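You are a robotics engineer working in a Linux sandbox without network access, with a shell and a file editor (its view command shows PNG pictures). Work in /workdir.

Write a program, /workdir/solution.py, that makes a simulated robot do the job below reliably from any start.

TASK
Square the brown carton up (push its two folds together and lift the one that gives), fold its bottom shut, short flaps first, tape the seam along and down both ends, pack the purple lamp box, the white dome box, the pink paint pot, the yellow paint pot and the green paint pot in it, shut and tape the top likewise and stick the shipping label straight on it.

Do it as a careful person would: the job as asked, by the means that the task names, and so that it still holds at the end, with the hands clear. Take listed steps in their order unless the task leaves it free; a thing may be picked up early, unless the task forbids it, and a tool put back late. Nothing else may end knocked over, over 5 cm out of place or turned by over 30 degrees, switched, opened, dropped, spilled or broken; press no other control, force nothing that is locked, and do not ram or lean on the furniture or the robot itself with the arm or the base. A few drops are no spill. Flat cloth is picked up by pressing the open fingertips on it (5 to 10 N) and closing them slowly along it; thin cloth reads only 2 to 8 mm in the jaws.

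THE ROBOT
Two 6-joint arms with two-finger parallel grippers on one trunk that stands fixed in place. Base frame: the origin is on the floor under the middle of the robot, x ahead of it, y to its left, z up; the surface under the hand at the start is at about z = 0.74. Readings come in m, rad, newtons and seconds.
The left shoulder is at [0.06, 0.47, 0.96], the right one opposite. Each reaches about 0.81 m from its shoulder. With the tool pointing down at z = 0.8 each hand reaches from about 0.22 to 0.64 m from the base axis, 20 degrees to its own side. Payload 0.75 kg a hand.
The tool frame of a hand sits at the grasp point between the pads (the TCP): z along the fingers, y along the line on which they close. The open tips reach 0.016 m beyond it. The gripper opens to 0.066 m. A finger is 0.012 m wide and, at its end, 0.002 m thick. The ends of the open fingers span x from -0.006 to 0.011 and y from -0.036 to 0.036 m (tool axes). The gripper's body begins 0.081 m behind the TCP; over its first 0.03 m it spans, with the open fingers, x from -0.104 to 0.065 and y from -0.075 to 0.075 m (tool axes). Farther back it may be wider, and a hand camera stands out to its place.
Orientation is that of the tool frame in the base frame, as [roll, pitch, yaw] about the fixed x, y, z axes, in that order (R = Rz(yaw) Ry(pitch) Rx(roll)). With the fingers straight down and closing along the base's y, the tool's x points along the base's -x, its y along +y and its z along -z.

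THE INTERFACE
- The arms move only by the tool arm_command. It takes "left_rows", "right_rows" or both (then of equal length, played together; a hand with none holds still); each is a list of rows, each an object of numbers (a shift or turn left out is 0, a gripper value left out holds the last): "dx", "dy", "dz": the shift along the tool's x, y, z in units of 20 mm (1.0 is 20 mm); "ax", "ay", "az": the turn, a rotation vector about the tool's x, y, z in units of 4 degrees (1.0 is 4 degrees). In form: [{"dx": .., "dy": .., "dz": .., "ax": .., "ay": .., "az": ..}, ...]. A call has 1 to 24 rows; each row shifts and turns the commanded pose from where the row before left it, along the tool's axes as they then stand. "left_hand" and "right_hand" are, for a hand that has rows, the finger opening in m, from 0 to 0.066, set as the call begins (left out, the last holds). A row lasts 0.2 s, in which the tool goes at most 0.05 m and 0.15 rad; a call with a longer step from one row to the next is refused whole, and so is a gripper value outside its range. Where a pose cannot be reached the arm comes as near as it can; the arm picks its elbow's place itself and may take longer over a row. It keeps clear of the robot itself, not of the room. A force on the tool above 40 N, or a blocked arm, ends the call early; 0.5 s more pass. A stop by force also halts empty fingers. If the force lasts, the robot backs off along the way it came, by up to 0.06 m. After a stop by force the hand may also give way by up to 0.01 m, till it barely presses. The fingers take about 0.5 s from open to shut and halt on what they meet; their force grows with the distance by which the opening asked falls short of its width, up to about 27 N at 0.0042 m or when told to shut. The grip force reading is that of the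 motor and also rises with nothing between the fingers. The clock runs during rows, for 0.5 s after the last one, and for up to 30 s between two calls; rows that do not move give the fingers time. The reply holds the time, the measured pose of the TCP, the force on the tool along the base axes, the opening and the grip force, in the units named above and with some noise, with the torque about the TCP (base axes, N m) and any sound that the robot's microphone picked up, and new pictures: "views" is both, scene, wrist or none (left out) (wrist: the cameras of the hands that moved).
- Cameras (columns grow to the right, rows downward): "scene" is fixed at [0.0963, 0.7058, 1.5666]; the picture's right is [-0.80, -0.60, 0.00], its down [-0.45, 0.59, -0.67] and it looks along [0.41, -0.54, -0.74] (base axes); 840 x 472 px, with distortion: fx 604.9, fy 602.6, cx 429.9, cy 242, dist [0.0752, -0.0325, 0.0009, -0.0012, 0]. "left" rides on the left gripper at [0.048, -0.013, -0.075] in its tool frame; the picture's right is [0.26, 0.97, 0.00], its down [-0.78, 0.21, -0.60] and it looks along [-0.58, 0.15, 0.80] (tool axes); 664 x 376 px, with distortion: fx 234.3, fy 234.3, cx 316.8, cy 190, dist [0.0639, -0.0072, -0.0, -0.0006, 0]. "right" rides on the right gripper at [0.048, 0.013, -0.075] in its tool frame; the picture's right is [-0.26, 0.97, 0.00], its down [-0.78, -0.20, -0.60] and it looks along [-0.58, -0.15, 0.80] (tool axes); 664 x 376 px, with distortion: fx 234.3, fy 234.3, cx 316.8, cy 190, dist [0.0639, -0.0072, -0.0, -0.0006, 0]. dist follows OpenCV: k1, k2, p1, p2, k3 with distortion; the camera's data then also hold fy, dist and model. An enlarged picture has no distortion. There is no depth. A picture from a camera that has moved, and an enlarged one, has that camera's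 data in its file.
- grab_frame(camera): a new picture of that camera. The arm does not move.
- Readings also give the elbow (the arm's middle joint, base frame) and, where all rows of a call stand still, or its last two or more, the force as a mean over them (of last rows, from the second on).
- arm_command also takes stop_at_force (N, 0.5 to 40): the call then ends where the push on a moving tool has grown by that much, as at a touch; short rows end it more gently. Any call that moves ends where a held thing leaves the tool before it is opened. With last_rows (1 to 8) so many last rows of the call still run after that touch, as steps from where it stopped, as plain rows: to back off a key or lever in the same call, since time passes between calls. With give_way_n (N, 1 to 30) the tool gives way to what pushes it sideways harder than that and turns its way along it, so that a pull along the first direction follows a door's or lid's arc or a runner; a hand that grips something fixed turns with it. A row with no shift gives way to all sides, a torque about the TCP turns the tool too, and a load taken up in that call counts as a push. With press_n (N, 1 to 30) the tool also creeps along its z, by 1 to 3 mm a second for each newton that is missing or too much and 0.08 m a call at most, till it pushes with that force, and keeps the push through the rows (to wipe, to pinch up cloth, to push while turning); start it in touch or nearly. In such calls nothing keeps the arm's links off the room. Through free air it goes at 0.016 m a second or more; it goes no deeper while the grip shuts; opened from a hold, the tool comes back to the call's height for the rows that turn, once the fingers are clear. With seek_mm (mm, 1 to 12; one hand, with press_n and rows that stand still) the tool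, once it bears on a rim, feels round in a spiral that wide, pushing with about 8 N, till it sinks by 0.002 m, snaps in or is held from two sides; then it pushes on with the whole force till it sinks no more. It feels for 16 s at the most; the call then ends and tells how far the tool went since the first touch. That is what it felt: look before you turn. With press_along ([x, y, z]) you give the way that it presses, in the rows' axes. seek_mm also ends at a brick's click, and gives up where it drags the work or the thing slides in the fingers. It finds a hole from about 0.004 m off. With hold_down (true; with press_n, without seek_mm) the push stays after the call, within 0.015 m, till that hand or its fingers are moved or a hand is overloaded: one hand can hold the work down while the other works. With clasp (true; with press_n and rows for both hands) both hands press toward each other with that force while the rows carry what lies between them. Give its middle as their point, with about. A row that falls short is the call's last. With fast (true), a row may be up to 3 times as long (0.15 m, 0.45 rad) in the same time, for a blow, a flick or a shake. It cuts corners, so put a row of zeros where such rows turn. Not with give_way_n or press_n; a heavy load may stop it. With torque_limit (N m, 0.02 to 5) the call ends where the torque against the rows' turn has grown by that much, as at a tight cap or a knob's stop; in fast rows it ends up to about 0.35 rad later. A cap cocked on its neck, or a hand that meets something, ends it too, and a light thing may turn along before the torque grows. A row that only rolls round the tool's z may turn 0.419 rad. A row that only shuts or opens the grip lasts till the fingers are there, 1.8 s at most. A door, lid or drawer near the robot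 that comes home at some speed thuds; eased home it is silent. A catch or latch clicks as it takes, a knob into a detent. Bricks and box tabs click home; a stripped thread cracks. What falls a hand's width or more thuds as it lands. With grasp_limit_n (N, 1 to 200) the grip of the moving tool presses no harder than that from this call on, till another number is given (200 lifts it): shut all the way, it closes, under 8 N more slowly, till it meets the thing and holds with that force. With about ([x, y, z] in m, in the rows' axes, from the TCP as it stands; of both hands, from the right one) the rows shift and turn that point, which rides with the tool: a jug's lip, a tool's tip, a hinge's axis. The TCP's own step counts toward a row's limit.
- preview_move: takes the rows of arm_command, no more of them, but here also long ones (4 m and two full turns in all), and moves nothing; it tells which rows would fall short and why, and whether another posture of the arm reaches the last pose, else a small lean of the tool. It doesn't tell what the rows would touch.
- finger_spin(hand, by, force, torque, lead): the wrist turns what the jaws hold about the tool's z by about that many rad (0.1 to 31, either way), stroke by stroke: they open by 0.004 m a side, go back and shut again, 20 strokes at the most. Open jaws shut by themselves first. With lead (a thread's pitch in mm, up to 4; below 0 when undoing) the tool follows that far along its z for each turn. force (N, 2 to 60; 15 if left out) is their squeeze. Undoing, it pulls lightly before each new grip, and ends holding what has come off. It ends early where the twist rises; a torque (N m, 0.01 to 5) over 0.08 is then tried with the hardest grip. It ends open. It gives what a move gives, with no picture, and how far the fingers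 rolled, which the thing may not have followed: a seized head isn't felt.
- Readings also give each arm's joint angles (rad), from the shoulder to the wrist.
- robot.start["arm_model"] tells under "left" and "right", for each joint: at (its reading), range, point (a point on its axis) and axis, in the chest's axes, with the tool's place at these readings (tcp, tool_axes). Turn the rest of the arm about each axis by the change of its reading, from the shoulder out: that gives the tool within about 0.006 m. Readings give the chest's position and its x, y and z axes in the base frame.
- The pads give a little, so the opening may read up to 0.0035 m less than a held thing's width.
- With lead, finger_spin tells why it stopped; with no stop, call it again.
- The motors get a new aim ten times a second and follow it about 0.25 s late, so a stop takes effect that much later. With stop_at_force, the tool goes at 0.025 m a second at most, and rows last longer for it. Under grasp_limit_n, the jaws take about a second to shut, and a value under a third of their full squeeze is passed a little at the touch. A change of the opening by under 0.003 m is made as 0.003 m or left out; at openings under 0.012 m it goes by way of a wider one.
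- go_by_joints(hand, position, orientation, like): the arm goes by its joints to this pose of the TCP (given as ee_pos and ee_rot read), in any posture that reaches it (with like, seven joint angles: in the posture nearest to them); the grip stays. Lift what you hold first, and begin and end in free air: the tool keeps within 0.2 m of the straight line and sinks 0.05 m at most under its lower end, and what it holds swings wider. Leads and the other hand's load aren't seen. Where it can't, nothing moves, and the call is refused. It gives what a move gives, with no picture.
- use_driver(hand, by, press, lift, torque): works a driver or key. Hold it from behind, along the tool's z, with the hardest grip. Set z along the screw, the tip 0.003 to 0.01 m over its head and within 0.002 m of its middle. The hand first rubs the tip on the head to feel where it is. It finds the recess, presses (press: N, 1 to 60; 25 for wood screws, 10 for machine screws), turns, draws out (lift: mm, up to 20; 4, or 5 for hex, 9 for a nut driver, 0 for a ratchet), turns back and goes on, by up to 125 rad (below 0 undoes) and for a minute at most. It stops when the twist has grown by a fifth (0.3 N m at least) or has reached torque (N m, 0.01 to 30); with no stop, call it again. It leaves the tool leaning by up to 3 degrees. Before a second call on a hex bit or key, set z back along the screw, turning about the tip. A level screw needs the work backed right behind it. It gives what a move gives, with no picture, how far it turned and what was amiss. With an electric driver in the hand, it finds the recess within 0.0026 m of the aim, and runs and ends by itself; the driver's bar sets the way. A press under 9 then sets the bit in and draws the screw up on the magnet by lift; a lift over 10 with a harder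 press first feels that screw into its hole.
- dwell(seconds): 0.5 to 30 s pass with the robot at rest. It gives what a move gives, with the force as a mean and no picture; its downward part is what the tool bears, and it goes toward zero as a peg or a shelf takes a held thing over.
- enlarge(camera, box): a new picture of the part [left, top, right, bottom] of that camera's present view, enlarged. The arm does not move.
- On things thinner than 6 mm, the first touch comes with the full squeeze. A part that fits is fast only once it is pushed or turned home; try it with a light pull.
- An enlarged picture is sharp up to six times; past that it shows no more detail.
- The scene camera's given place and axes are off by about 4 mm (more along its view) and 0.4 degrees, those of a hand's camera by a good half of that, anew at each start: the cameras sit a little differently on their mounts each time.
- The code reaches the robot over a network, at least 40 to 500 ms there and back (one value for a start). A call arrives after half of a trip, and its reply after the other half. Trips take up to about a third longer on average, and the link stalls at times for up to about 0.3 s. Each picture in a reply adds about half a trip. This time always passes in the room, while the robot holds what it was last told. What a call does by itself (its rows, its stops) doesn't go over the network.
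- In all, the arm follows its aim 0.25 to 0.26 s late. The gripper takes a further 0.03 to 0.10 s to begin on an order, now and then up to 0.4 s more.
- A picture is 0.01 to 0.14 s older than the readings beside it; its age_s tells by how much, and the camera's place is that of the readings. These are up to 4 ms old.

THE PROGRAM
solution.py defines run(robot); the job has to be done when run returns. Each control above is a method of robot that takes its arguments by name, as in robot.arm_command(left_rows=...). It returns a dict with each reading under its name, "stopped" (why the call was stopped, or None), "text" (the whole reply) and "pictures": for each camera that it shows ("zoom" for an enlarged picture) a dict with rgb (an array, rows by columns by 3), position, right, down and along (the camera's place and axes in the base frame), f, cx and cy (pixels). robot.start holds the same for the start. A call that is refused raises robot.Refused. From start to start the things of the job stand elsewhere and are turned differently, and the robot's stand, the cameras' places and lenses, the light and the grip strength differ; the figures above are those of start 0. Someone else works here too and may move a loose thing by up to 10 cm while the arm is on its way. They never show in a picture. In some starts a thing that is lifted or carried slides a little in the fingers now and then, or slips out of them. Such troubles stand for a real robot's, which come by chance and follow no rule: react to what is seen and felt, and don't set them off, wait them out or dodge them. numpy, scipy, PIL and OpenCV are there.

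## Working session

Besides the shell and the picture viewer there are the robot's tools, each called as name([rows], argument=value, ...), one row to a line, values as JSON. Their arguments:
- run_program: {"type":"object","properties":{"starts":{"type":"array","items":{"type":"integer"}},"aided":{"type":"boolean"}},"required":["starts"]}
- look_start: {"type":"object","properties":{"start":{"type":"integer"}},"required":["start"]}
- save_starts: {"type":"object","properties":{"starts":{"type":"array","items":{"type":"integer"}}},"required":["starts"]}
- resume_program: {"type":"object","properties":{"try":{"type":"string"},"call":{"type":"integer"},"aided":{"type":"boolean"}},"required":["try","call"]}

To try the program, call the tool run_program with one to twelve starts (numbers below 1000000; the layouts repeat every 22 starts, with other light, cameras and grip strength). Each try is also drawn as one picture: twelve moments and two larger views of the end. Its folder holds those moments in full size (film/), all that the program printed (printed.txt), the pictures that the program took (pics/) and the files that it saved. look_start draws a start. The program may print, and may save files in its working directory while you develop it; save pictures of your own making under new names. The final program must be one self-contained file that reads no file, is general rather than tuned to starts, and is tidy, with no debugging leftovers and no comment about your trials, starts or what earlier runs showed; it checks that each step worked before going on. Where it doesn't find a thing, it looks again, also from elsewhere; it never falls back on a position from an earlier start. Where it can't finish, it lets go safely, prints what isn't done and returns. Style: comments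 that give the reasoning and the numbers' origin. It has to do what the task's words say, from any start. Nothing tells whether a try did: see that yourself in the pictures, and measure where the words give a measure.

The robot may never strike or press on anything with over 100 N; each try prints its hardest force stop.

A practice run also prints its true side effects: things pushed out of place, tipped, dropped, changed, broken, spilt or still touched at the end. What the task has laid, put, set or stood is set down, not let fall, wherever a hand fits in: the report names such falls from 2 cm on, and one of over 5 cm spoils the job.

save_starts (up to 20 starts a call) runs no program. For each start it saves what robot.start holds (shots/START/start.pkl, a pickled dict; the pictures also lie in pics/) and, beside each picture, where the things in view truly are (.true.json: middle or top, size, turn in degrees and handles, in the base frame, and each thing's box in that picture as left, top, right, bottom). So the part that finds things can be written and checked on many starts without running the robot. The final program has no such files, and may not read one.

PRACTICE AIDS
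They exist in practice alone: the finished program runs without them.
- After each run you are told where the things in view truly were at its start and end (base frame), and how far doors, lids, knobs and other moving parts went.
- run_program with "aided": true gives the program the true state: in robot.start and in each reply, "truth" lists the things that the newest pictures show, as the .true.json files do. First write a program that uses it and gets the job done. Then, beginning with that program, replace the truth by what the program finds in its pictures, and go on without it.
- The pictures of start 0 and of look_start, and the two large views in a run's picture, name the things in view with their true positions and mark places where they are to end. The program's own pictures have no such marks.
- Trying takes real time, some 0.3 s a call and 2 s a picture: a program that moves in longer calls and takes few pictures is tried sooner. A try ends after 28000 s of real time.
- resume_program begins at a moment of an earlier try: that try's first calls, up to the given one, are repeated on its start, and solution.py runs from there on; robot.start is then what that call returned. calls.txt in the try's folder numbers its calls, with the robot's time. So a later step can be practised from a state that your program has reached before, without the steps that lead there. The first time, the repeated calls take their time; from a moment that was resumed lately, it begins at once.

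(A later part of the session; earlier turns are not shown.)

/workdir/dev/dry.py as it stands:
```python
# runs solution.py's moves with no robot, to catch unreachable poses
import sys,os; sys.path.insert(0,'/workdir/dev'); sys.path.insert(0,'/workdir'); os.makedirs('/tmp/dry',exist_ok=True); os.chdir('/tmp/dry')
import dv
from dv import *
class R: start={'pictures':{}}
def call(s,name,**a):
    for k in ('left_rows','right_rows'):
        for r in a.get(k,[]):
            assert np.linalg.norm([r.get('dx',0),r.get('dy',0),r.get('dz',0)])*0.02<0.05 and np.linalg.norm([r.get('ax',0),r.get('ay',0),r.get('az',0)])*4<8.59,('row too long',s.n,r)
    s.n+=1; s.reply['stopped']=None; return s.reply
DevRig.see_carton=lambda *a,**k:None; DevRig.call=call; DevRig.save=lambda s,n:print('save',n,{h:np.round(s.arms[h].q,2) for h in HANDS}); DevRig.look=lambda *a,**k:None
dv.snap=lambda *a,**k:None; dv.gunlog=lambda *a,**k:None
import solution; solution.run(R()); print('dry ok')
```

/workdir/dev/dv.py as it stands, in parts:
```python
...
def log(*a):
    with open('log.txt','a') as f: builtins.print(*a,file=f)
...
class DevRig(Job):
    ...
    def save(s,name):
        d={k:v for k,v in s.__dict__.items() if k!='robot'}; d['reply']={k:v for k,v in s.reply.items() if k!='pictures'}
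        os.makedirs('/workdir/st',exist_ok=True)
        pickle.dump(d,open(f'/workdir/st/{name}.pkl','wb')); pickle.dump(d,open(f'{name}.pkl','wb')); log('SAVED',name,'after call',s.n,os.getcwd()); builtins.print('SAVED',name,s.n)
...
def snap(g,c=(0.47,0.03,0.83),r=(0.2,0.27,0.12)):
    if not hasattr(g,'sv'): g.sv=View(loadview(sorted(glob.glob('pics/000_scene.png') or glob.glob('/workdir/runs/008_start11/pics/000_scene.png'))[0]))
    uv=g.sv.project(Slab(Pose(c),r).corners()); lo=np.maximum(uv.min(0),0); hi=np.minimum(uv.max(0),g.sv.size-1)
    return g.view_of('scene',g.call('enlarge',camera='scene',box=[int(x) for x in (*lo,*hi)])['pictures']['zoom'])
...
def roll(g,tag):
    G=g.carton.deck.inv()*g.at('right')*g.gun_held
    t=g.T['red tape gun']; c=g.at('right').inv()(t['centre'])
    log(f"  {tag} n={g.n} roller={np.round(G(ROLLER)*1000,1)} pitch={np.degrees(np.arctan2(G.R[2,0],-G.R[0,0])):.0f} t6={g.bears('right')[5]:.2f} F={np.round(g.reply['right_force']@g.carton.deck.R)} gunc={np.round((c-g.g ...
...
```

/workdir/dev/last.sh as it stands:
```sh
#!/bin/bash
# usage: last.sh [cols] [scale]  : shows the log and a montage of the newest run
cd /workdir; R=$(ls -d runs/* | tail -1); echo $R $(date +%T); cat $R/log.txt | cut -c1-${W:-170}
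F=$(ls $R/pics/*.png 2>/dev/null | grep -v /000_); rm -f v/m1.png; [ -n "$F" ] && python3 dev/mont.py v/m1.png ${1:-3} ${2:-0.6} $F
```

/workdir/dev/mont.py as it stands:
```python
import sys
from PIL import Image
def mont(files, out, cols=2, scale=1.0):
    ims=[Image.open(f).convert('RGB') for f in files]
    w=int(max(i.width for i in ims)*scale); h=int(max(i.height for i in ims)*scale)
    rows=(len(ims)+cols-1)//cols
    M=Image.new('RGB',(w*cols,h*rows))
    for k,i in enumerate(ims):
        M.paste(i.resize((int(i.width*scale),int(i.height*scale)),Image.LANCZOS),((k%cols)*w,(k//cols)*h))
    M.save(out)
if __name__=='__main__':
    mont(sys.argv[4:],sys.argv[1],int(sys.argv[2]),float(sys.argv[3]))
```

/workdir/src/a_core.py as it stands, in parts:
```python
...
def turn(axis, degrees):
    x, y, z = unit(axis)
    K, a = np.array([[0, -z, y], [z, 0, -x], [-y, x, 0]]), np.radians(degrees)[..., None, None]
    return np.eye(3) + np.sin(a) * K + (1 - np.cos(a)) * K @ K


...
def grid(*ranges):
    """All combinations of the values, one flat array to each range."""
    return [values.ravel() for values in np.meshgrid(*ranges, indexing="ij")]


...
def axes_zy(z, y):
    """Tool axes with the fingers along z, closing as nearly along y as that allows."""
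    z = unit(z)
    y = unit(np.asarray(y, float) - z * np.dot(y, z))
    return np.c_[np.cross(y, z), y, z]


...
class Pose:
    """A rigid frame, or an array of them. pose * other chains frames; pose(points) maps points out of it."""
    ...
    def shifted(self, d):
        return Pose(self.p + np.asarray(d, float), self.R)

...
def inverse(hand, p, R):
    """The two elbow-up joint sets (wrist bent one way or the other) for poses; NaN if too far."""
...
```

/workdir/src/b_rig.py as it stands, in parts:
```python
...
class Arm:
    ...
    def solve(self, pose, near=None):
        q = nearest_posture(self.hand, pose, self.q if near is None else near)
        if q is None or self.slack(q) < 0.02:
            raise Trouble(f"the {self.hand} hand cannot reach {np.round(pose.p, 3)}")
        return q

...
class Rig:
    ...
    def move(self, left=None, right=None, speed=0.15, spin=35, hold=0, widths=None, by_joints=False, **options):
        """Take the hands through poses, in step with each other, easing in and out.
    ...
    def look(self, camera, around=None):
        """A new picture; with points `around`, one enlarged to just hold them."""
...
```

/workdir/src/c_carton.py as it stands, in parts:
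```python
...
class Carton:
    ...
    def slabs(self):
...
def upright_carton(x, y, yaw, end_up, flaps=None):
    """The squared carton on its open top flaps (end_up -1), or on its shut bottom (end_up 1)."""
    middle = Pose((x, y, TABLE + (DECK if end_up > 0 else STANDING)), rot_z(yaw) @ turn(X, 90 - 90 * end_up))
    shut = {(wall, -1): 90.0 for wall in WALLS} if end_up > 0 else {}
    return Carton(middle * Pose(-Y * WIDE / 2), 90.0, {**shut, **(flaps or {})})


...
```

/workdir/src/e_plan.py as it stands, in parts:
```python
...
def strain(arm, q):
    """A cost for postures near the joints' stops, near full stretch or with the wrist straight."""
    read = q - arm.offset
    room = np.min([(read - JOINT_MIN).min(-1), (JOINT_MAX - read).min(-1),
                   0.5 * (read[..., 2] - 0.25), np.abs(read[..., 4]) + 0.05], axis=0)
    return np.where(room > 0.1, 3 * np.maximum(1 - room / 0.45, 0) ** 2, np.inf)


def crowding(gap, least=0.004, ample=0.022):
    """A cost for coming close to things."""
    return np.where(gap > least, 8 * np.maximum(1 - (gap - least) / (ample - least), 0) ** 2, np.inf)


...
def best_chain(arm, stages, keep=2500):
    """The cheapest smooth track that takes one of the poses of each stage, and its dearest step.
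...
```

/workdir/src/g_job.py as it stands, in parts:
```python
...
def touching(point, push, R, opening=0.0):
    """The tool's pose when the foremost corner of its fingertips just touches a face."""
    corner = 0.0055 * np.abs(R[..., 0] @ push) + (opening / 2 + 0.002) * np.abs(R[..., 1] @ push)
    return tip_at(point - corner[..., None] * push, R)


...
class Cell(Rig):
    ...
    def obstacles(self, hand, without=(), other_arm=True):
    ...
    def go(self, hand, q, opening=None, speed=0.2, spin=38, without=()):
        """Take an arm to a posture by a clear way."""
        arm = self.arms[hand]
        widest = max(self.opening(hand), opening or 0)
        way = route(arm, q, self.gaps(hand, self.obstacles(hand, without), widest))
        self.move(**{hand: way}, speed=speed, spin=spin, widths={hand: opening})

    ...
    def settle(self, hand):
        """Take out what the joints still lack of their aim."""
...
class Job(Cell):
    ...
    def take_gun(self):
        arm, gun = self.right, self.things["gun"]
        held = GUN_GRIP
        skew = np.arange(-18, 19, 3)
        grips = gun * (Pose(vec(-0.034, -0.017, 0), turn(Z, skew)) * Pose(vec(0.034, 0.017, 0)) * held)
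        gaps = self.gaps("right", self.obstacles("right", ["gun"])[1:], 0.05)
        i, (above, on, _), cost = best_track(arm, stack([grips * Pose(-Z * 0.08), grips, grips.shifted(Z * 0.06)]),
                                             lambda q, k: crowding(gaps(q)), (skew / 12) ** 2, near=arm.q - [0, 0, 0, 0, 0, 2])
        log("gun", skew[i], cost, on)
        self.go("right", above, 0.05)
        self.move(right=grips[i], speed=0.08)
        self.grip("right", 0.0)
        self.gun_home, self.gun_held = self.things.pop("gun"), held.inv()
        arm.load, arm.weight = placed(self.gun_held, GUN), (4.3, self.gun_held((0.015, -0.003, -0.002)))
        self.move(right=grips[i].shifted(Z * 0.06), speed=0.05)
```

View /workdir/v/m1.png

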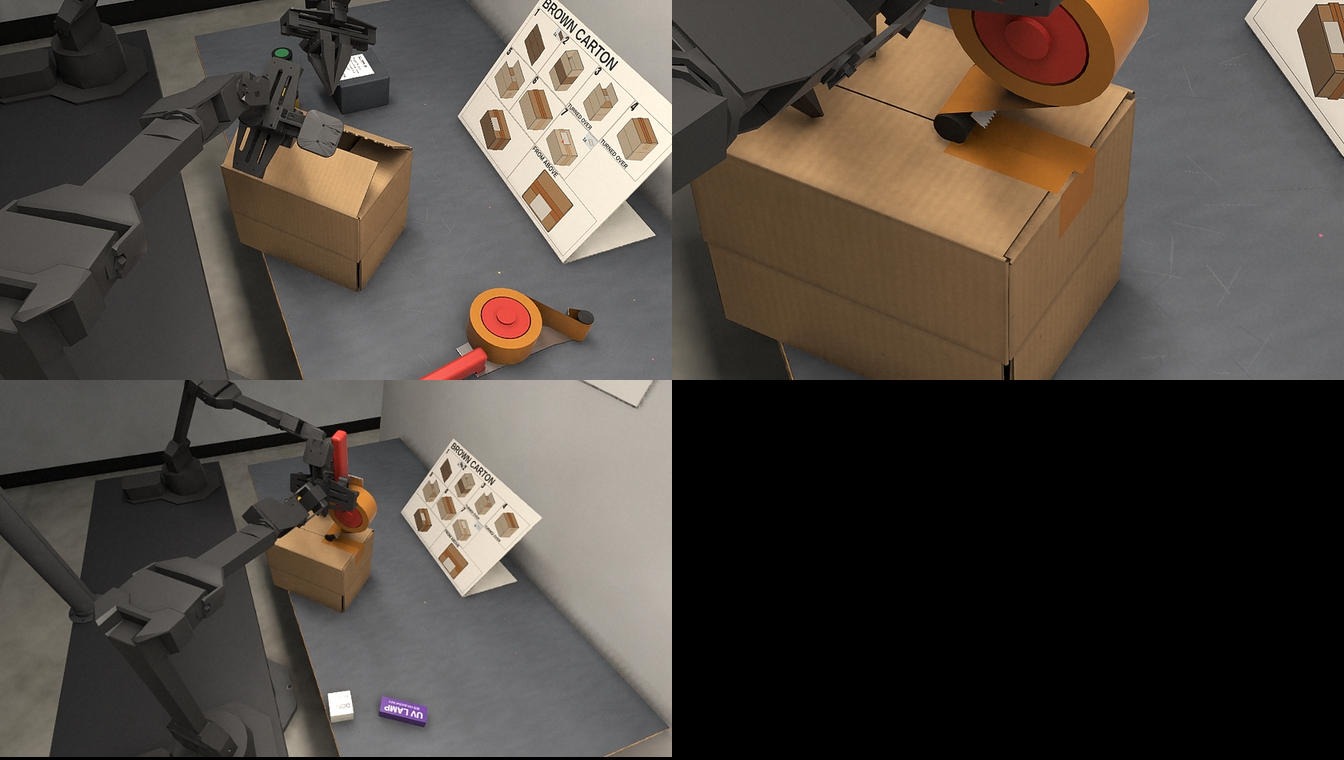

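```bash
cd /workdir
cat > solution.py <<'E'
import sys; sys.path.insert(0,'/workdir/dev')
from dv import *
def run(robot):
    g=DevRig(robot,'/workdir/runs/056_start11/hop.pkl'); arm=g.right; z=g.stop[1]
    g.roll([(0.03,z,-78,0,-7),(0.07,z,-72,0,-7)],0.04)
    g.roll([(0.112,z,-64,0,-7)],0.04)
    g.roll([(0.125,z,-52,0,0),(0.143,0.006,-36,0,0),(0.144,-0.010,-22,0,0)])
    p,rip=g.roll([(0.136,-0.010,-20,-6,0)]); x=np.clip(p[0],0.13,0.142)
    g.roll([(x,-0.03,-20,-6,0)])
    g.roll([(x,-0.05,-20,-6,0)]); g.note(''); g.save('near')
    g.look('left'); snap(g,(0.33,0.04,0.90),(0.07,0.07,0.06))
    for th in (35,45,52,58,64,70):
        a=np.radians(th); lift=max(0,-0.011*np.cos(a)+0.025*np.sin(a)-0.012)
        g.roll([(x+lift,-0.05,-th,-3.5,0)])
    g.roll([(x+0.04,-0.05,-70,0,0)]); g.look('left'); snap(g,(0.33,0.04,0.90),(0.07,0.07,0.06)); g.save('cut')
E
rm /tmp/dry/log.txt; python3 dev/dry.py
```

```text
save near {'left': array([0.66, 0.61, 1.25, 0.63, 1.12, 1.18]), 'right': array([ 1.61,  0.91,  1.02,  1.46, -1.08, -2.48])}
save cut {'left': array([0.66, 0.61, 1.25, 0.63, 1.12, 1.18]), 'right': array([ 1.47,  0.47,  1.44,  1.51, -0.77, -1.65])}
dry ok
```

resume_program(try="056_start11", call=103, aided=true)

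```text
start 11: the program ran to its end; ended at 410 s after 19 calls; force stops 0; side effects: parcel back bottom is still touched; parcel gun is still touched; picture: runs/057_start11/film.png
truly, at the start (base frame, m): brown carton middle [0.48, 0.085, 0.742], turned -90.0 degrees; purple lamp box middle [0.445, -0.481, 0.756], turned 147.0 degrees; brown carton inside top [0.435, 0.085, 0.828], turned -90.0 degrees; white dome box middle [0.313, -0.424, 0.76], turned 169.0 degrees; pink paint pot middle [0.404, 0.252, 0.76], turned 4.0 degrees; yellow paint pot middle [0.43, 0.347, 0.76], turned -136.0 degrees; green paint pot middle [0.457, 0.494, 0.76], turned -67.0 degrees; shipping label middle [0.555, 0.34, 0.815], turned -90.0 degrees; brown carton back bottom flap middle [0.386, -0.085, 0.752], turned to 0.0 degrees (shut 90.0, open 0.0); brown carton left bottom flap middle [0.39, 0.12, 0.749], turned to 0.0 degrees (shut 90.0, open 0.0); label feeder middle [0.581, 0.34, 0.777], turned -90.0 degrees; brown carton right bottom flap middle [0.39, -0.12, 0.745], turned to -0.0 degrees (shut 90.0, open 0.0); brown carton left wall middle [0.48, 0.12, 0.749], turned to 2.0 degrees (shut 90.0, open 0.0); brown carton front bottom flap middle [0.386, 0.085, 0.742], turned to 0.0 degrees (shut 90.0, open 0.0); brown carton back wall middle [0.48, -0.085, 0.752], turned to 178.0 degrees (shut 90.0, open 0.0); brown carton right wall middle [0.48, -0.12, 0.745], turned to 2.0 degrees (shut 90.0, open 0.0)
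truly, at the end (base frame, m): brown carton middle [0.326, -0.08, 0.876], turned -47.0 degrees; purple lamp box middle [0.445, -0.481, 0.756], turned 147.0 degrees; brown carton inside top [0.39, -0.02, 0.921], turned -47.0 degrees; white dome box middle [0.313, -0.424, 0.76], turned 169.0 degrees; yellow paint pot middle [0.43, 0.347, 0.76], turned -136.0 degrees; green paint pot middle [0.457, 0.494, 0.76], turned -67.0 degrees; shipping label middle [0.555, 0.34, 0.815], turned -90.0 degrees; brown carton back bottom flap middle [0.426, 0.005, 0.927], turned to 90.3 degrees (shut 90.0, open 0.0); red tape gun middle [0.269, 0.102, 1.028], turned -39.0 degrees; brown carton back wall middle [0.457, 0.035, 0.876], turned to 92.1 degrees (shut 90.0, open 0.0); brown carton left bottom flap middle [0.337, 0.034, 0.923], turned to 90.0 degrees (shut 90.0, open 0.0); brown carton front bottom flap middle [0.358, -0.05, 0.927], turned to 90.2 degrees (shut 90.0, open 0.0); brown carton right bottom flap middle [0.447, -0.079, 0.923], turned to 90.2 degrees (shut 90.0, open 0.0); brown carton left wall middle [0.309, 0.067, 0.876], turned to 87.9 degrees (shut 90.0, open 0.0); brown carton right wall middle [0.475, -0.112, 0.876], turned to 87.9 degrees (shut 90.0, open 0.0); brown carton right top flap middle [0.475, -0.112, 0.787], turned to -0.0 degrees (shut 90.0, open 0.0)
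truly, parts that move: brown carton back bottom flap turns from 90 (shut) to 0 (open) degrees: 0 at the start, 0 to 90.3 on the way, 90.3 at the end; brown carton left bottom flap turns from 90 (shut) to 0 (open) degrees: 0 at the start, 0 to 90 on the way, 90 at the end; brown carton right bottom flap turns from 90 (shut) to 0 (open) degrees: -0 at the start, -0 to 90.3 on the way, 90.2 at the end; brown carton left wall turns from 90 (shut) to 0 (open) degrees: 2 at the start, 2 to 87.9 on the way, 87.9 at the end; brown carton front bottom flap turns from 90 (shut) to 0 (open) degrees: 0 at the start, 0 to 90.3 on the way, 90.2 at the end; brown carton back wall turns from 90 (shut) to 0 (open) degrees: 178 at the start, 92.1 to 178 on the way, 92.1 at the end; brown carton right wall turns from 90 (shut) to 0 (open) degrees: 2 at the start, 2 to 87.9 on the way, 87.9 at the end; brown carton front top flap turns from 90 (shut) to 0 (open) degrees: 2 at the start, 1 to 2 on the way, 1.1 at the end
SAVED near 111
SAVED cut 122
```

```bash
cd /workdir; W=200 dev/last.sh 3 0.7 | sed 's/ q=.*//' | grep -v '^ \['
```

```text
runs/057_start11 08:57:07
   call 104 None ['heard: rip']
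   call 105 None ['heard: rip, rip']
  [  0.07    0.015 -72.      0.     -7.   ] n=105 roller=[72.9  0.6 12. ] pitch=-72 t6=0.02 F=[-4.  4. -1.] gunc=[ 0. -1. -0.] w=0.0217 C=[0.326, -0.079, 0.876] -47.0
   call 106 None ['heard: rip']
  [  0.112   0.015 -64.      0.     -7.   ] n=106 roller=[114.4   0.9   9.3] pitch=-65 t6=-0.03 F=[-5.  5. -1.] gunc=[-2. -2. -0.] w=0.0217 C=[0.326, -0.079, 0.876] -47.0
  [  0.144  -0.01  -22.      0.      0.   ] n=108 roller=[147.2   3.2 -13.3] pitch=-23 t6=0.13 F=[-5.  4. -4.] gunc=[ 0. -4. -1.] w=0.0217 C=[0.326, -0.079, 0.876] -47.0
   call 109 None ['heard: rip']
  [  0.136  -0.01  -20.     -6.      0.   ] n=109 roller=[137.4   2.3 -11. ] pitch=-20 t6=0.41 F=[16. -8. -5.] gunc=[ 0. -2. -1.] w=0.022 C=[0.326, -0.079, 0.876] -47.0
   call 110 None ['heard: rip']
  [  0.137  -0.03  -20.     -6.      0.   ] n=110 roller=[136.4   2.3 -31.7] pitch=-20 t6=0.45 F=[ 8. -2. -2.] gunc=[ 0. -1. -1.] w=0.0224 C=[0.326, -0.079, 0.876] -47.0
   call 111 None ['heard: rip']
  [  0.137  -0.05  -20.     -6.      0.   ] n=111 roller=[136.2   1.5 -48.8] pitch=-20 t6=0.31 F=[ 7. -1. -2.] gunc=[ 0. -2. -2.] w=0.0224 C=[0.326, -0.079, 0.876] -47.0
[] n=111 t=392.0
   l p=[0.432 0.047 0.944] e=[ 3 -1 22] a=[-2.3 -1.5  0.5] F=[ 1  0 18] w=0.0 eq=[-0.3 -2.2  0.1  1.1 -0.4 -0.4]
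   r p=[0.195 0.194 0.976] e=[-12   3   1] a=[1.7 1.5 0.8] F=[-4  5 -2] w=0.0224 eq=[ 1.   0.  -0.6  0.7  0.2  1.4]
   CARTON  n=111: c=[0.326, -0.079, 0.876] yaw=-47.0 tilt=90 Bb=90 Fb=90 Lb=90 Rb=90 Bt=1 Ft=1 Rt=-0 Bw=92 Rw=88
SAVED near after call 111 /workdir/runs/057_start11
  [  0.137  -0.05  -35.     -3.5     0.   ] n=114 roller=[135.5   2.6 -52.2] pitch=-34 t6=0.21 F=[ 8. -5. -6.] gunc=[ 1. -1. -1.] w=0.0224 C=[0.326, -0.08, 0.876] -47.0
   call 115 None ['heard: snap']
  [  0.137  -0.05  -45.     -3.5     0.   ] n=115 roller=[135.4   3.3 -51.1] pitch=-45 t6=0.29 F=[ 7. -4. -7.] gunc=[ 0. -0. -1.] w=0.0224 C=[0.326, -0.08, 0.876] -47.0
  [  0.138  -0.05  -52.     -3.5     0.   ] n=116 roller=[137.5   2.8 -50.6] pitch=-52 t6=0.32 F=[10. -7. -5.] gunc=[-1. -1. -1.] w=0.0224 C=[0.326, -0.08, 0.876] -47.0
  [  0.141  -0.05  -58.     -3.5     0.   ] n=117 roller=[139.2   2.1 -50.6] pitch=-57 t6=0.23 F=[ 9. -6. -6.] gunc=[-1. -0. -1.] w=0.0224 C=[0.326, -0.08, 0.876] -47.0
  [  0.143  -0.05  -64.     -3.5     0.   ] n=118 roller=[140.8   1.4 -47.2] pitch=-63 t6=0.28 F=[ 9. -6. -4.] gunc=[-1.  1. -1.] w=0.0224 C=[0.326, -0.08, 0.876] -47.0
  [  0.145  -0.05  -70.     -3.5     0.   ] n=119 roller=[144.1   0.2 -42.8] pitch=-69 t6=0.29 F=[ 9. -5. -1.] gunc=[ 0.  2. -2.] w=0.0224 C=[0.326, -0.08, 0.876] -47.0
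  [  0.177  -0.05  -70.      0.      0.   ] n=120 roller=[179.8   2.6 -52.1] pitch=-70 t6=0.08 F=[-5.  5. -4.] gunc=[ 0.  1. -2.] w=0.0224 C=[0.326, -0.08, 0.876] -47.0
SAVED cut after call 122 /workdir/runs/057_start11
```

View /workdir/v/m1.png

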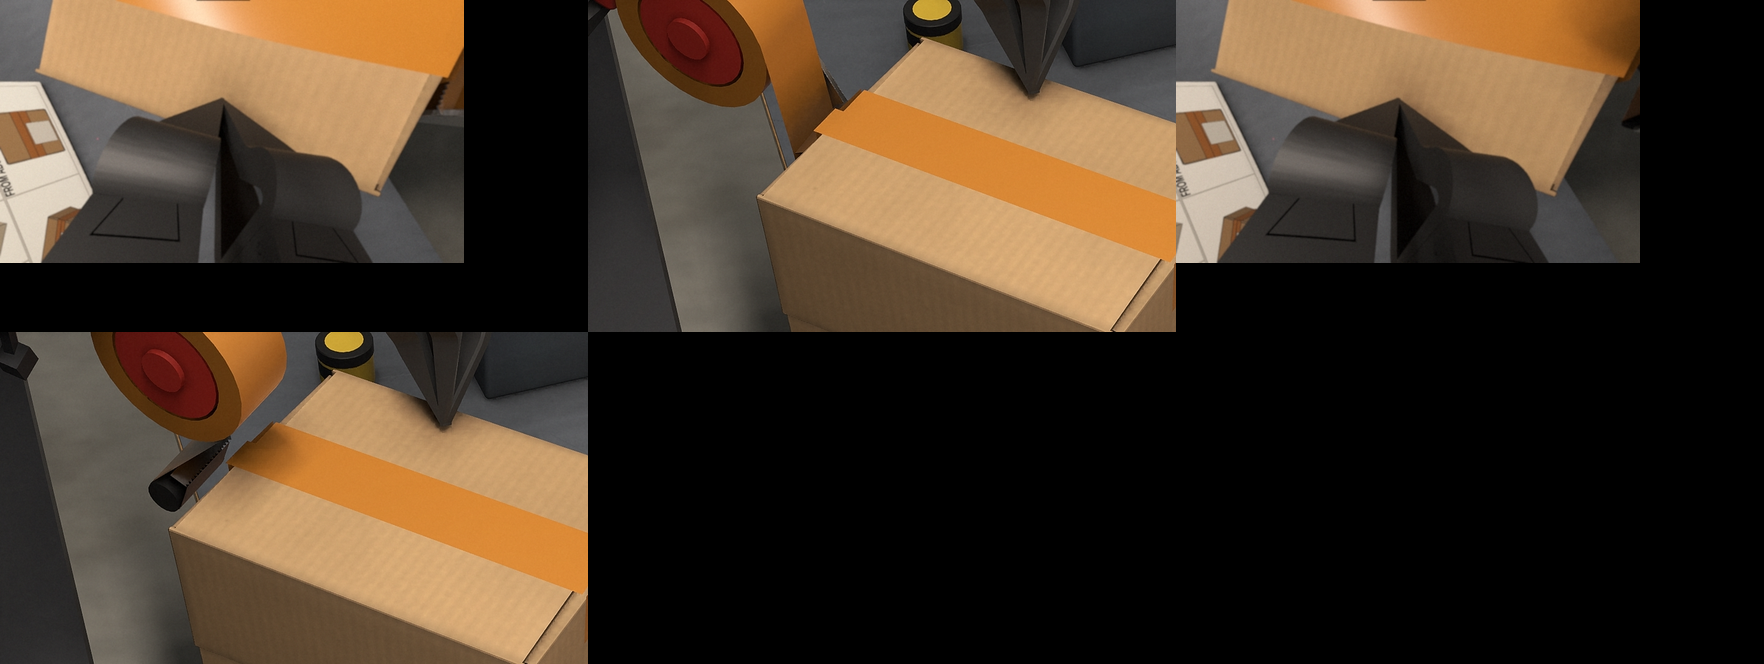

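```bash
cd /workdir
ls runs/057_start11 runs/057_start11/film; python3 -c "
import cv2
im=cv2.imread('/workdir/runs/057_start11/film.png'); print(im.shape); h=im.shape[0]
cv2.imwrite('/workdir/v/m1.png',im[int(h*0.58):])"
```

```text
runs/057_start11:
calls.txt
cut.pkl
film
film.png
log.txt
near.pkl
pics
printed.txt
rec.pkl
solution.py

runs/057_start11/film:
00_267s.png
01_284s.png
02_284s.png
03_302s.png
04_321s.png
05_321s.png
06_364s.png
07_364s.png
08_386s.png
09_409s.png
10_409s.png
11_410s.png
(1000, 1280, 3)
```

View /workdir/v/m1.png

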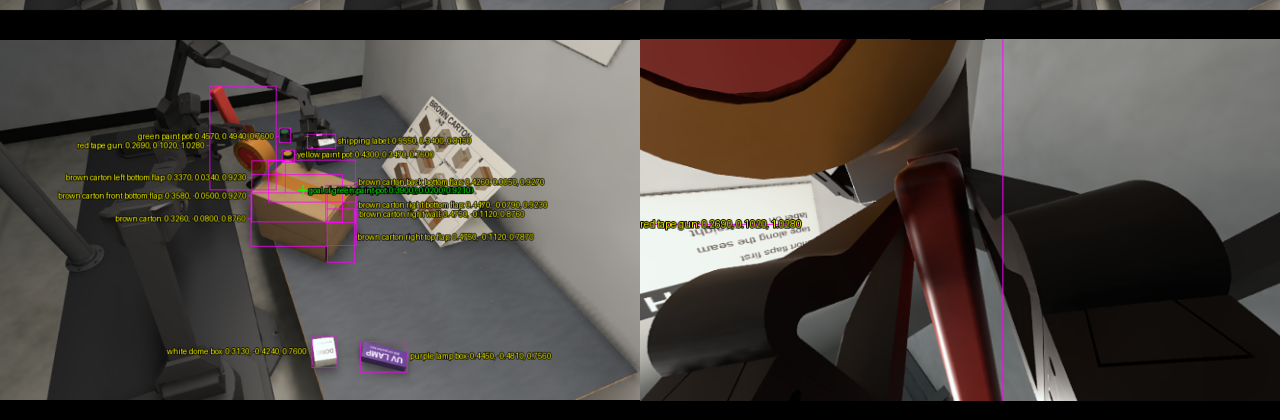

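```bash
cd /workdir; cat dev/lay.py; python3 dev/lay.py | head -30
```

```text
import json,glob,sys; sys.path.insert(0,'/workdir/dev')
from dv import *
ims=[]
for s in range(20):
    T={}
    for f in glob.glob(f'shots/{s}/pics/*.true.json'):
        d=json.load(open(f)); d=d['things'] if isinstance(d,dict) and 'things' in d else d
        for t in d: T[t['name']]=t
    im=np.full((300,520,3),255,np.uint8)
    P=lambda p:(int((0.7-p[1])*370),int((0.85-p[0])*370))
    def rect(c,yaw,a,b,col):
        R=rot_z(np.radians(yaw))[:2,:2]; pts=[P(np.array(c[:2])+R@[i*a/2,j*b/2]) for i,j in((1,1),(1,-1),(-1,-1),(-1,1))]
        cv2.polylines(im,[np.array(pts)],True,col,2)
    for x in np.arange(0.2,0.81,0.1): cv2.line(im,P((x,-0.7)),P((x,0.7)),(225,225,225),1)
    for y in np.arange(-0.6,0.61,0.1): cv2.line(im,P((0.1,y)),P((0.85,y)),(225,225,225) if abs(y)>.01 else (150,150,150),1)
    for n,t in T.items():
        c=t.get('centre')
        if n=='brown carton':
            R=rot_z(np.radians(t['yaw']+90)); rect(np.array(c)-R[:,1]*0.085,t['yaw']+90,0.273,0.41,(170,120,60))
        elif 'pot' in n and 'goal' not in n: cv2.circle(im,P(c),9,{'p':(255,100,160),'y':(220,190,0),'g':(0,150,0)}[n[0]],2)
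        elif n=='label feeder': rect(c,t['yaw'],0.12,0.118,(0,0,0))
        elif n=='shipping label': rect(c,t['yaw'],0.076,0.114,(120,120,120))
        elif 'lamp' in n: rect(c,t['yaw'],0.105,0.036,(130,0,200))
        elif 'dome' in n: rect(c,t['yaw'],0.052,0.052,(0,150,200))
        elif 'tape' in n:
            R=rot_z(np.radians(t['yaw'])); rect(np.array(c)+R@[-0.087,-0.017,0],t['yaw'],0.13,0.024,(255,0,0)); cv2.circle(im,P(np.array(c)+R@[0.037,0.009,0]),20,(255,0,0),2); cv2.circle(im,P(np.array(c)+R@[0.1415,-0.05,0]),5,(255,0,0),2)
    cam=json.load(open(f'shots/{s}/pics/000_scene.json'))['position']
    cv2.putText(im,f"{s} cam {np.round(cam,1)}",(5,20),0,0.6,(0,0,0),2); cv2.rectangle(im,(0,0),(519,299),(0,0,0)); ims.append(im)
show(ims,4,0.8)
```

View /workdir/v/m1.png

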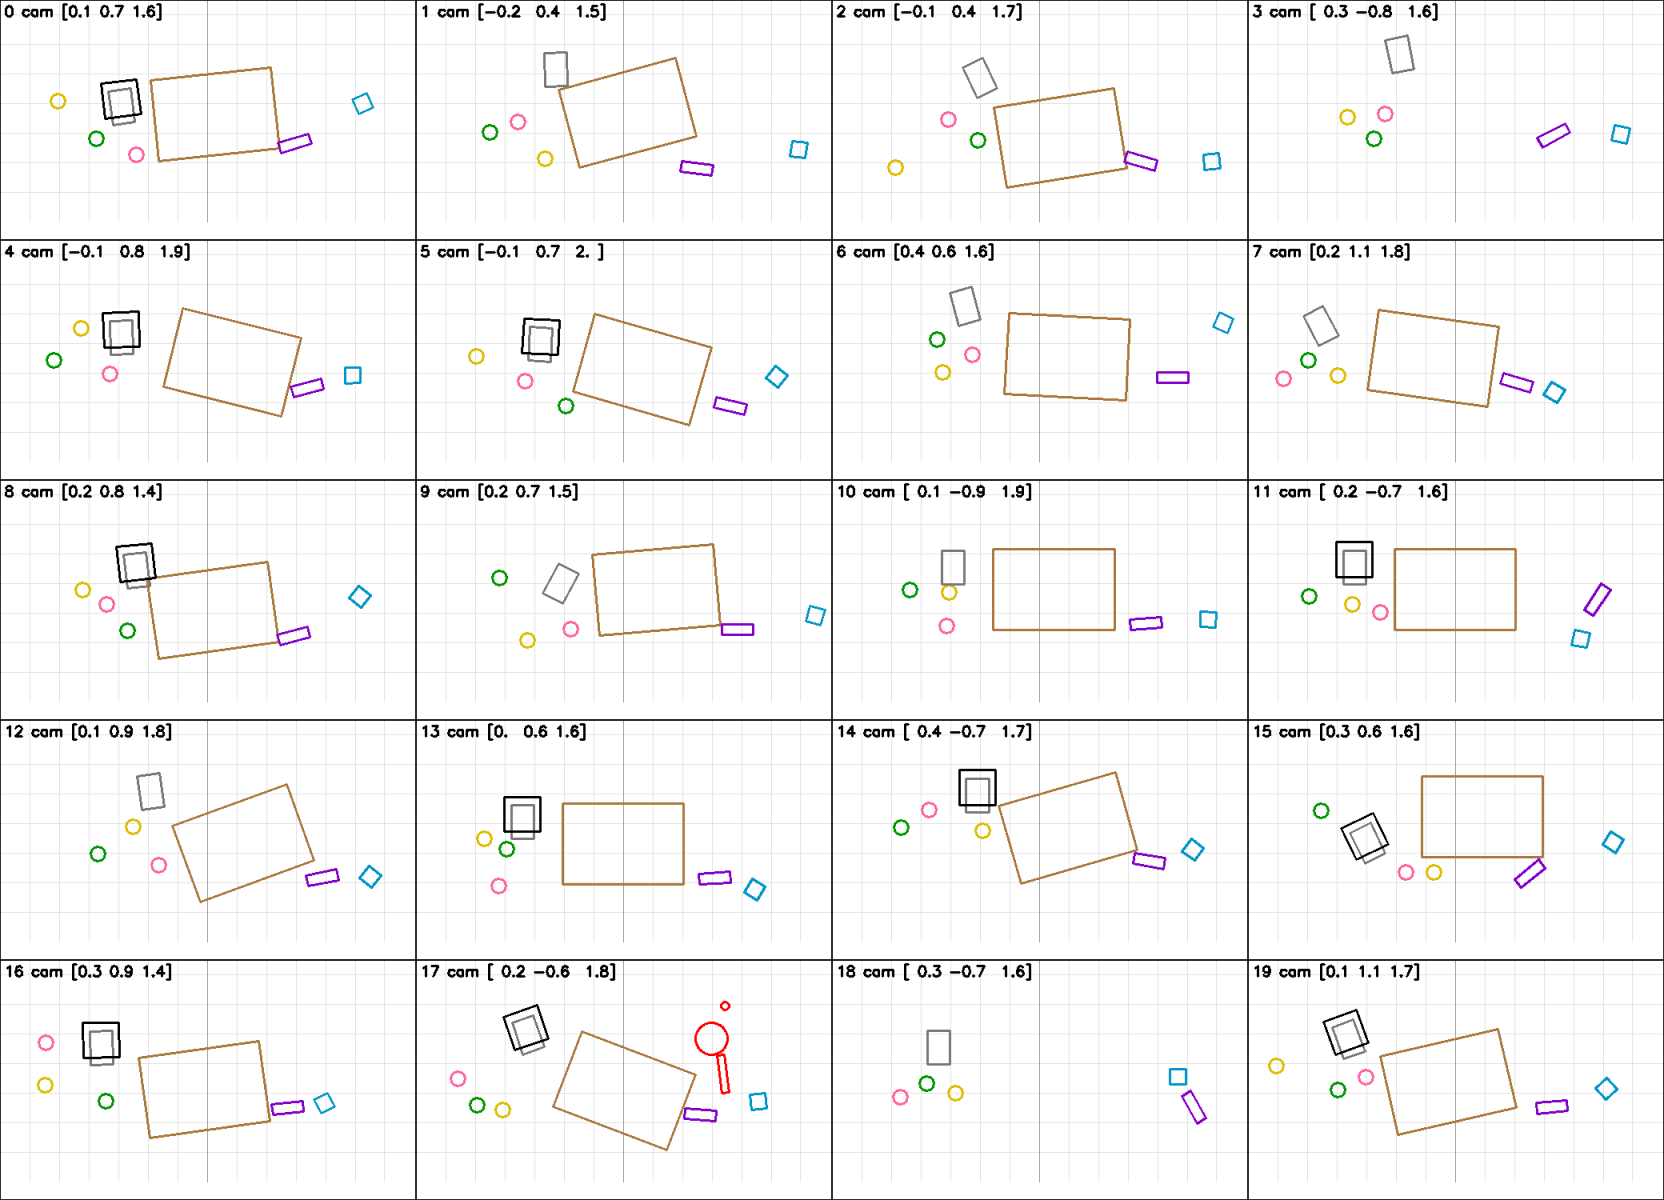

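```bash
cd /workdir; python3 - <<'E'
s=open('src/g_job.py').read()
s+='''
    def put_gun_back(self):
        arm, grip = self.right, self.gun_home * self.gun_held.inv()
        on = arm.solve(grip, self.gun_posture)
        self.go("right", arm.solve(grip.shifted(Z * 0.07), on), speed=0.12, spin=25)
        self.move(right=grip.shifted(Z * 0.012), speed=0.06)
        self.settle("right")
        arm.load, arm.weight = [], (0.0, TIP)
        self.move(right=grip, speed=0.03)
        self.grip("right", 0.05)
        self.move(right=grip * Pose(-Z * 0.07), speed=0.08)
        self.things["gun"] = self.gun_home

    def flip_way(self, goal, sense, lift, count=13):
        """Poses of the carton's middle as it is rolled over by half a turn and brought to the goal."""
        a, b = self.carton.middle, goal.middle
        swing = np.degrees(np.arctan2(np.cross(a.R[:, 0], b.R[:, 0])[2], a.R[:, 0] @ b.R[:, 0]))
        corners = a.inv()(np.concatenate([slab.corners() for slab in self.carton.slabs()]))
        way = []
        for t in np.linspace(0, 1, count):
            early = min(1, 2 * t)
            R, p = turn(Z, swing * early) @ a.R @ turn(X, sense * 180 * t), a.p + (b.p - a.p) * early
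            way.append(Pose((p[0], p[1], TABLE + 0.015 + lift * np.sin(np.pi * t) - (corners @ R[2]).min()), R))
        return [a] + way + [b]

    def clasp_track(self, hand, way, height, roll):
        """Joint angles with which a hand's open fingertips stay on an end wall all along the way."""
        inward = X * SENSE[hand]
        lean = np.arange(-12, 13, 4)
        R = turn(Y, lean) @ axes_zy(inward, Y) @ turn(Z, roll)
        gaps = self.gaps(hand, self.obstacles(hand, ["carton"], other_arm=False), OPEN)
        steps = [(way[0], 0.025)] + [(pose, 0) for pose in way] + [(way[-1], 0.025)]
        return best_chain(self.arms[hand], [
            (pose * touching(Z * height - inward * (LONG / 2 + BOARD + off), inward, R, OPEN), (lean / 20) ** 2,
             lambda q: crowding(gaps(q))) for pose, off in steps])

    def plan_flip(self):
        found = []
        for x, yaw, sense, lift, height in zip(*grid([0.39, 0.43], [95, 110], [1, -1], [0.005, 0.03], [0.015, 0.03])):
            goal = upright_carton(x, -0.02, np.radians(yaw), 1)
            way, tracks, total = self.flip_way(goal, sense, lift), {}, 20 * lift
            for hand in HANDS:
                options = []
                for roll in (0, 180):
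                    try:
                        options.append(self.clasp_track(hand, way, height, roll))
                    except Trouble:
                        pass
                tracks[hand], cost = min(options, key=lambda option: option[1], default=(None, np.inf))
                total += cost
                log(hand, cost)
            log("flip", x, yaw, sense, lift, height, total)
            found.append((total, goal, way, tracks))
        return min(found, key=lambda f: f[0])
'''
s=s.replace('''        self.gun_home, self.gun_held = self.things.pop("gun"), held.inv()
''','''        self.things.pop("gun")
        self.gun_home, self.gun_held, self.gun_posture = grips[i] * held.inv(), held.inv(), on
''')
open('src/g_job.py','w').write(s)
E
cat > /tmp/a.py <<'E'
import sys; sys.path.insert(0,'/workdir/dev')
from dv import *
import dv
os.chdir('/tmp/dry'); open('log.txt','w')
class R: start={}
g=DevRig(R(),'/workdir/runs/057_start11/cut.pkl'); g.right.load=[]; g.things['gun']=g.gun_home
t=time.time(); r=g.plan_flip(); print(time.time()-t)
L=open('log.txt').read().split('\n')
for i in range(0,len(L)-1,3): print(L[i+2][:40],L[i][:9],L[i+1][:10])
print(r[3]['left'][::2].round(2)); print(r[3]['right'][::2].round(2))
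E
python3 /tmp/a.py
```

```text
0.3231337070465088
flip 0.39 95 1 0.005 0.015 inf left inf right inf
flip 0.39 95 1 0.005 0.03 inf left inf right inf
flip 0.39 95 1 0.03 0.015 inf left inf right inf
flip 0.39 95 1 0.03 0.03 inf left inf right inf
flip 0.39 95 -1 0.005 0.015 inf left inf right inf
flip 0.39 95 -1 0.005 0.03 inf left inf right inf
flip 0.39 95 -1 0.03 0.015 inf left inf right inf
flip 0.39 95 -1 0.03 0.03 inf left inf right inf
flip 0.39 110 1 0.005 0.015 inf left inf right inf
flip 0.39 110 1 0.005 0.03 inf left inf right inf
flip 0.39 110 1 0.03 0.015 inf left inf right inf
flip 0.39 110 1 0.03 0.03 inf left inf right inf
flip 0.39 110 -1 0.005 0.015 inf left inf right inf
flip 0.39 110 -1 0.005 0.03 inf left inf right inf
flip 0.39 110 -1 0.03 0.015 inf left inf right inf
flip 0.39 110 -1 0.03 0.03 inf left inf right inf
flip 0.43 95 1 0.005 0.015 inf left inf right inf
flip 0.43 95 1 0.005 0.03 inf left inf right inf
flip 0.43 95 1 0.03 0.015 inf left inf right inf
flip 0.43 95 1 0.03 0.03 inf left inf right inf
flip 0.43 95 -1 0.005 0.015 inf left inf right inf
flip 0.43 95 -1 0.005 0.03 inf left inf right inf
flip 0.43 95 -1 0.03 0.015 inf left inf right inf
flip 0.43 95 -1 0.03 0.03 inf left inf right inf
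flip 0.43 110 1 0.005 0.015 inf left inf right inf
flip 0.43 110 1 0.005 0.03 inf left inf right inf
flip 0.43 110 1 0.03 0.015 inf left inf right inf
flip 0.43 110 1 0.03 0.03 inf left inf right inf
flip 0.43 110 -1 0.005 0.015 inf left inf right inf
flip 0.43 110 -1 0.005 0.03 inf left inf right inf
flip 0.43 110 -1 0.03 0.015 inf left inf right inf
flip 0.43 110 -1 0.03 0.03 inf left inf right infTraceback (most recent call last):
  File "/tmp/a.py", line 10, in <module>
    print(r[3]['left'][::2].round(2)); print(r[3]['right'][::2].round(2))
          ~~~~~~~~~~~~^^^^^
TypeError: 'NoneType' object is not subscriptable
```

```bash
cd /workdir; cat > /tmp/a.py <<'E'
import sys; sys.path.insert(0,'/workdir/dev')
from dv import *
os.chdir('/tmp/dry'); open('log.txt','w')
class R: start={}
g=DevRig(R(),'/workdir/runs/057_start11/cut.pkl'); g.right.load=[]; g.things['gun']=g.gun_home
goal=upright_carton(0.41,-0.02,np.radians(100),1); way=g.flip_way(goal,1,0.03)
for hand in HANDS:
    inward=X*SENSE[hand]; lean=np.array([-12,0,12]); gaps=g.gaps(hand,g.obstacles(hand,['carton'],False),OPEN)
    for roll in (0,180):
        Rr=turn(Y,lean)@axes_zy(inward,Y)@turn(Z,roll)
        for k in (0,4,7,10,14):
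            P=way[k]*touching(Z*0.025-inward*0.124,inward,Rr,OPEN); q=inverse(hand,P.p,P.R)
            print(hand,roll,k,P.p[1].round(2),q[0,1].round(2),strain(g.arms[hand],q).round(1).ravel(),(gaps(np.nan_to_num(q.reshape(-1,6)))*1000).round())
E
python3 /tmp/a.py
```

```text
left 0 0 [0.3  0.08 0.86] [ 1.18  0.69  2.35 -2.78  1.48  3.11] [inf inf inf inf 0.1 0. ] [-69. -18.  11. -69. -18.  11.]
left 0 4 [0.33 0.1  0.92] [ 0.83  0.43  2.43  2.86  1.29 -2.27] [inf 1.1 0.  0.3 0.  0. ] [-4. 40. 40. -4. 40. 40.]
left 0 7 [0.37 0.11 0.87] [ 0.53  0.65  2.2   2.26  1.39 -1.35] [0. 0. 0. 0. 0. 0.] [40. 18. 17. 40. 18. 17.]
left 0 10 [0.37 0.12 0.89] [ 0.52  0.6   2.2   2.24  1.36 -0.52] [0.  0.  0.  0.  0.  0.4] [29. 11. -5. 29. 11. -5.]
left 0 14 [0.39 0.12 0.81] [0.49 0.87 2.06 2.23 1.44 0.16] [0.  0.1 0.9 1.7 inf inf] [-13. -39. -69. -13. -39. -69.]
left 180 0 [0.3  0.08 0.85] [ 1.18  0.72  2.34 -2.78  1.5  -0.03] [0.4 0.3 0.3 inf inf inf] [-78. -27. -30. -78. -27. -30.]
left 180 4 [0.32 0.09 0.91] [0.86 0.45 2.43 2.88 1.32 0.85] [inf 1.3 0.  0.4 0.  0. ] [-24.  -5.  21. -24.  -5.  21.]
left 180 7 [0.36 0.11 0.87] [0.55 0.65 2.23 2.28 1.4  1.77] [0. 0. 0. 0. 0. 0.] [16. 25. 17. 16. 25. 17.]
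left 180 10 [0.37 0.11 0.9 ] [0.53 0.58 2.22 2.25 1.35 2.62] [0.  0.  0.  0.  0.  0.4] [40. 40. 32. 40. 40. 32.]
left 180 14 [0.39 0.12 0.82] [ 0.49  0.84  2.08  2.22  1.43 -2.97] [1.5 inf inf 0.  0.1 1.2] [  4.   0. -19.   4.   0. -19.]
right 0 0 [ 0.49 -0.13  0.85] [0.34  nan  nan  nan  nan  nan] [inf inf inf inf inf inf] [ 3. 40. 40.  3. 40. 40.]
right 0 4 [ 0.45 -0.16  0.91] [0.28 0.86 1.42 1.45 1.71 1.64] [0.2 0.1 0.1 inf 1.8 1.7] [40. 40. 32. 40. 40. 32.]
right 0 7 [ 0.41 -0.16  0.87] [0.28 0.76 1.87 1.67 1.52 2.08] [0.1 0.  0.  1.  0.3 0.1] [34. 40. 40. 34. 40. 40.]
right 0 10 [ 0.41 -0.16  0.9 ] [0.28 0.71 1.85 1.66 1.51 2.93] [inf inf inf 1.8 0.3 0. ] [14. 40. 40. 14. 40. 40.]
right 0 14 [ 0.43 -0.16  0.82] [ 0.27  0.95  1.68  1.66  1.52 -2.64] [1.5 0.5 0.  1.8 0.5 0. ] [-28.  -8.  33. -28.  -8.  33.]
right 180 0 [ 0.49 -0.13  0.86] [0.34  nan  nan  nan  nan  nan] [inf inf inf inf inf inf] [29. 40. 40. 29. 40. 40.]
right 180 4 [ 0.45 -0.15  0.92] [ 0.28  0.86  1.39  1.45  1.71 -1.47] [0.2 0.1 0.1 inf 1.8 1.7] [40. 40. 38. 40. 40. 38.]
right 180 7 [ 0.41 -0.16  0.87] [ 0.28  0.78  1.83  1.66  1.52 -1.04] [0.1 0.  0.  1.1 0.3 0.1] [34. 40. 40. 34. 40. 40.]
right 180 10 [ 0.42 -0.16  0.89] [ 0.28  0.74  1.82  1.66  1.51 -0.21] [0.2 0.  0.  inf inf inf] [ 7. 16. 40.  7. 16. 40.]
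right 180 14 [ 0.43 -0.16  0.81] [0.27 0.98 1.67 1.66 1.52 0.49] [1.7 0.6 0.1 1.7 0.6 0.1] [-69. -38. -13. -69. -38. -13.]
```

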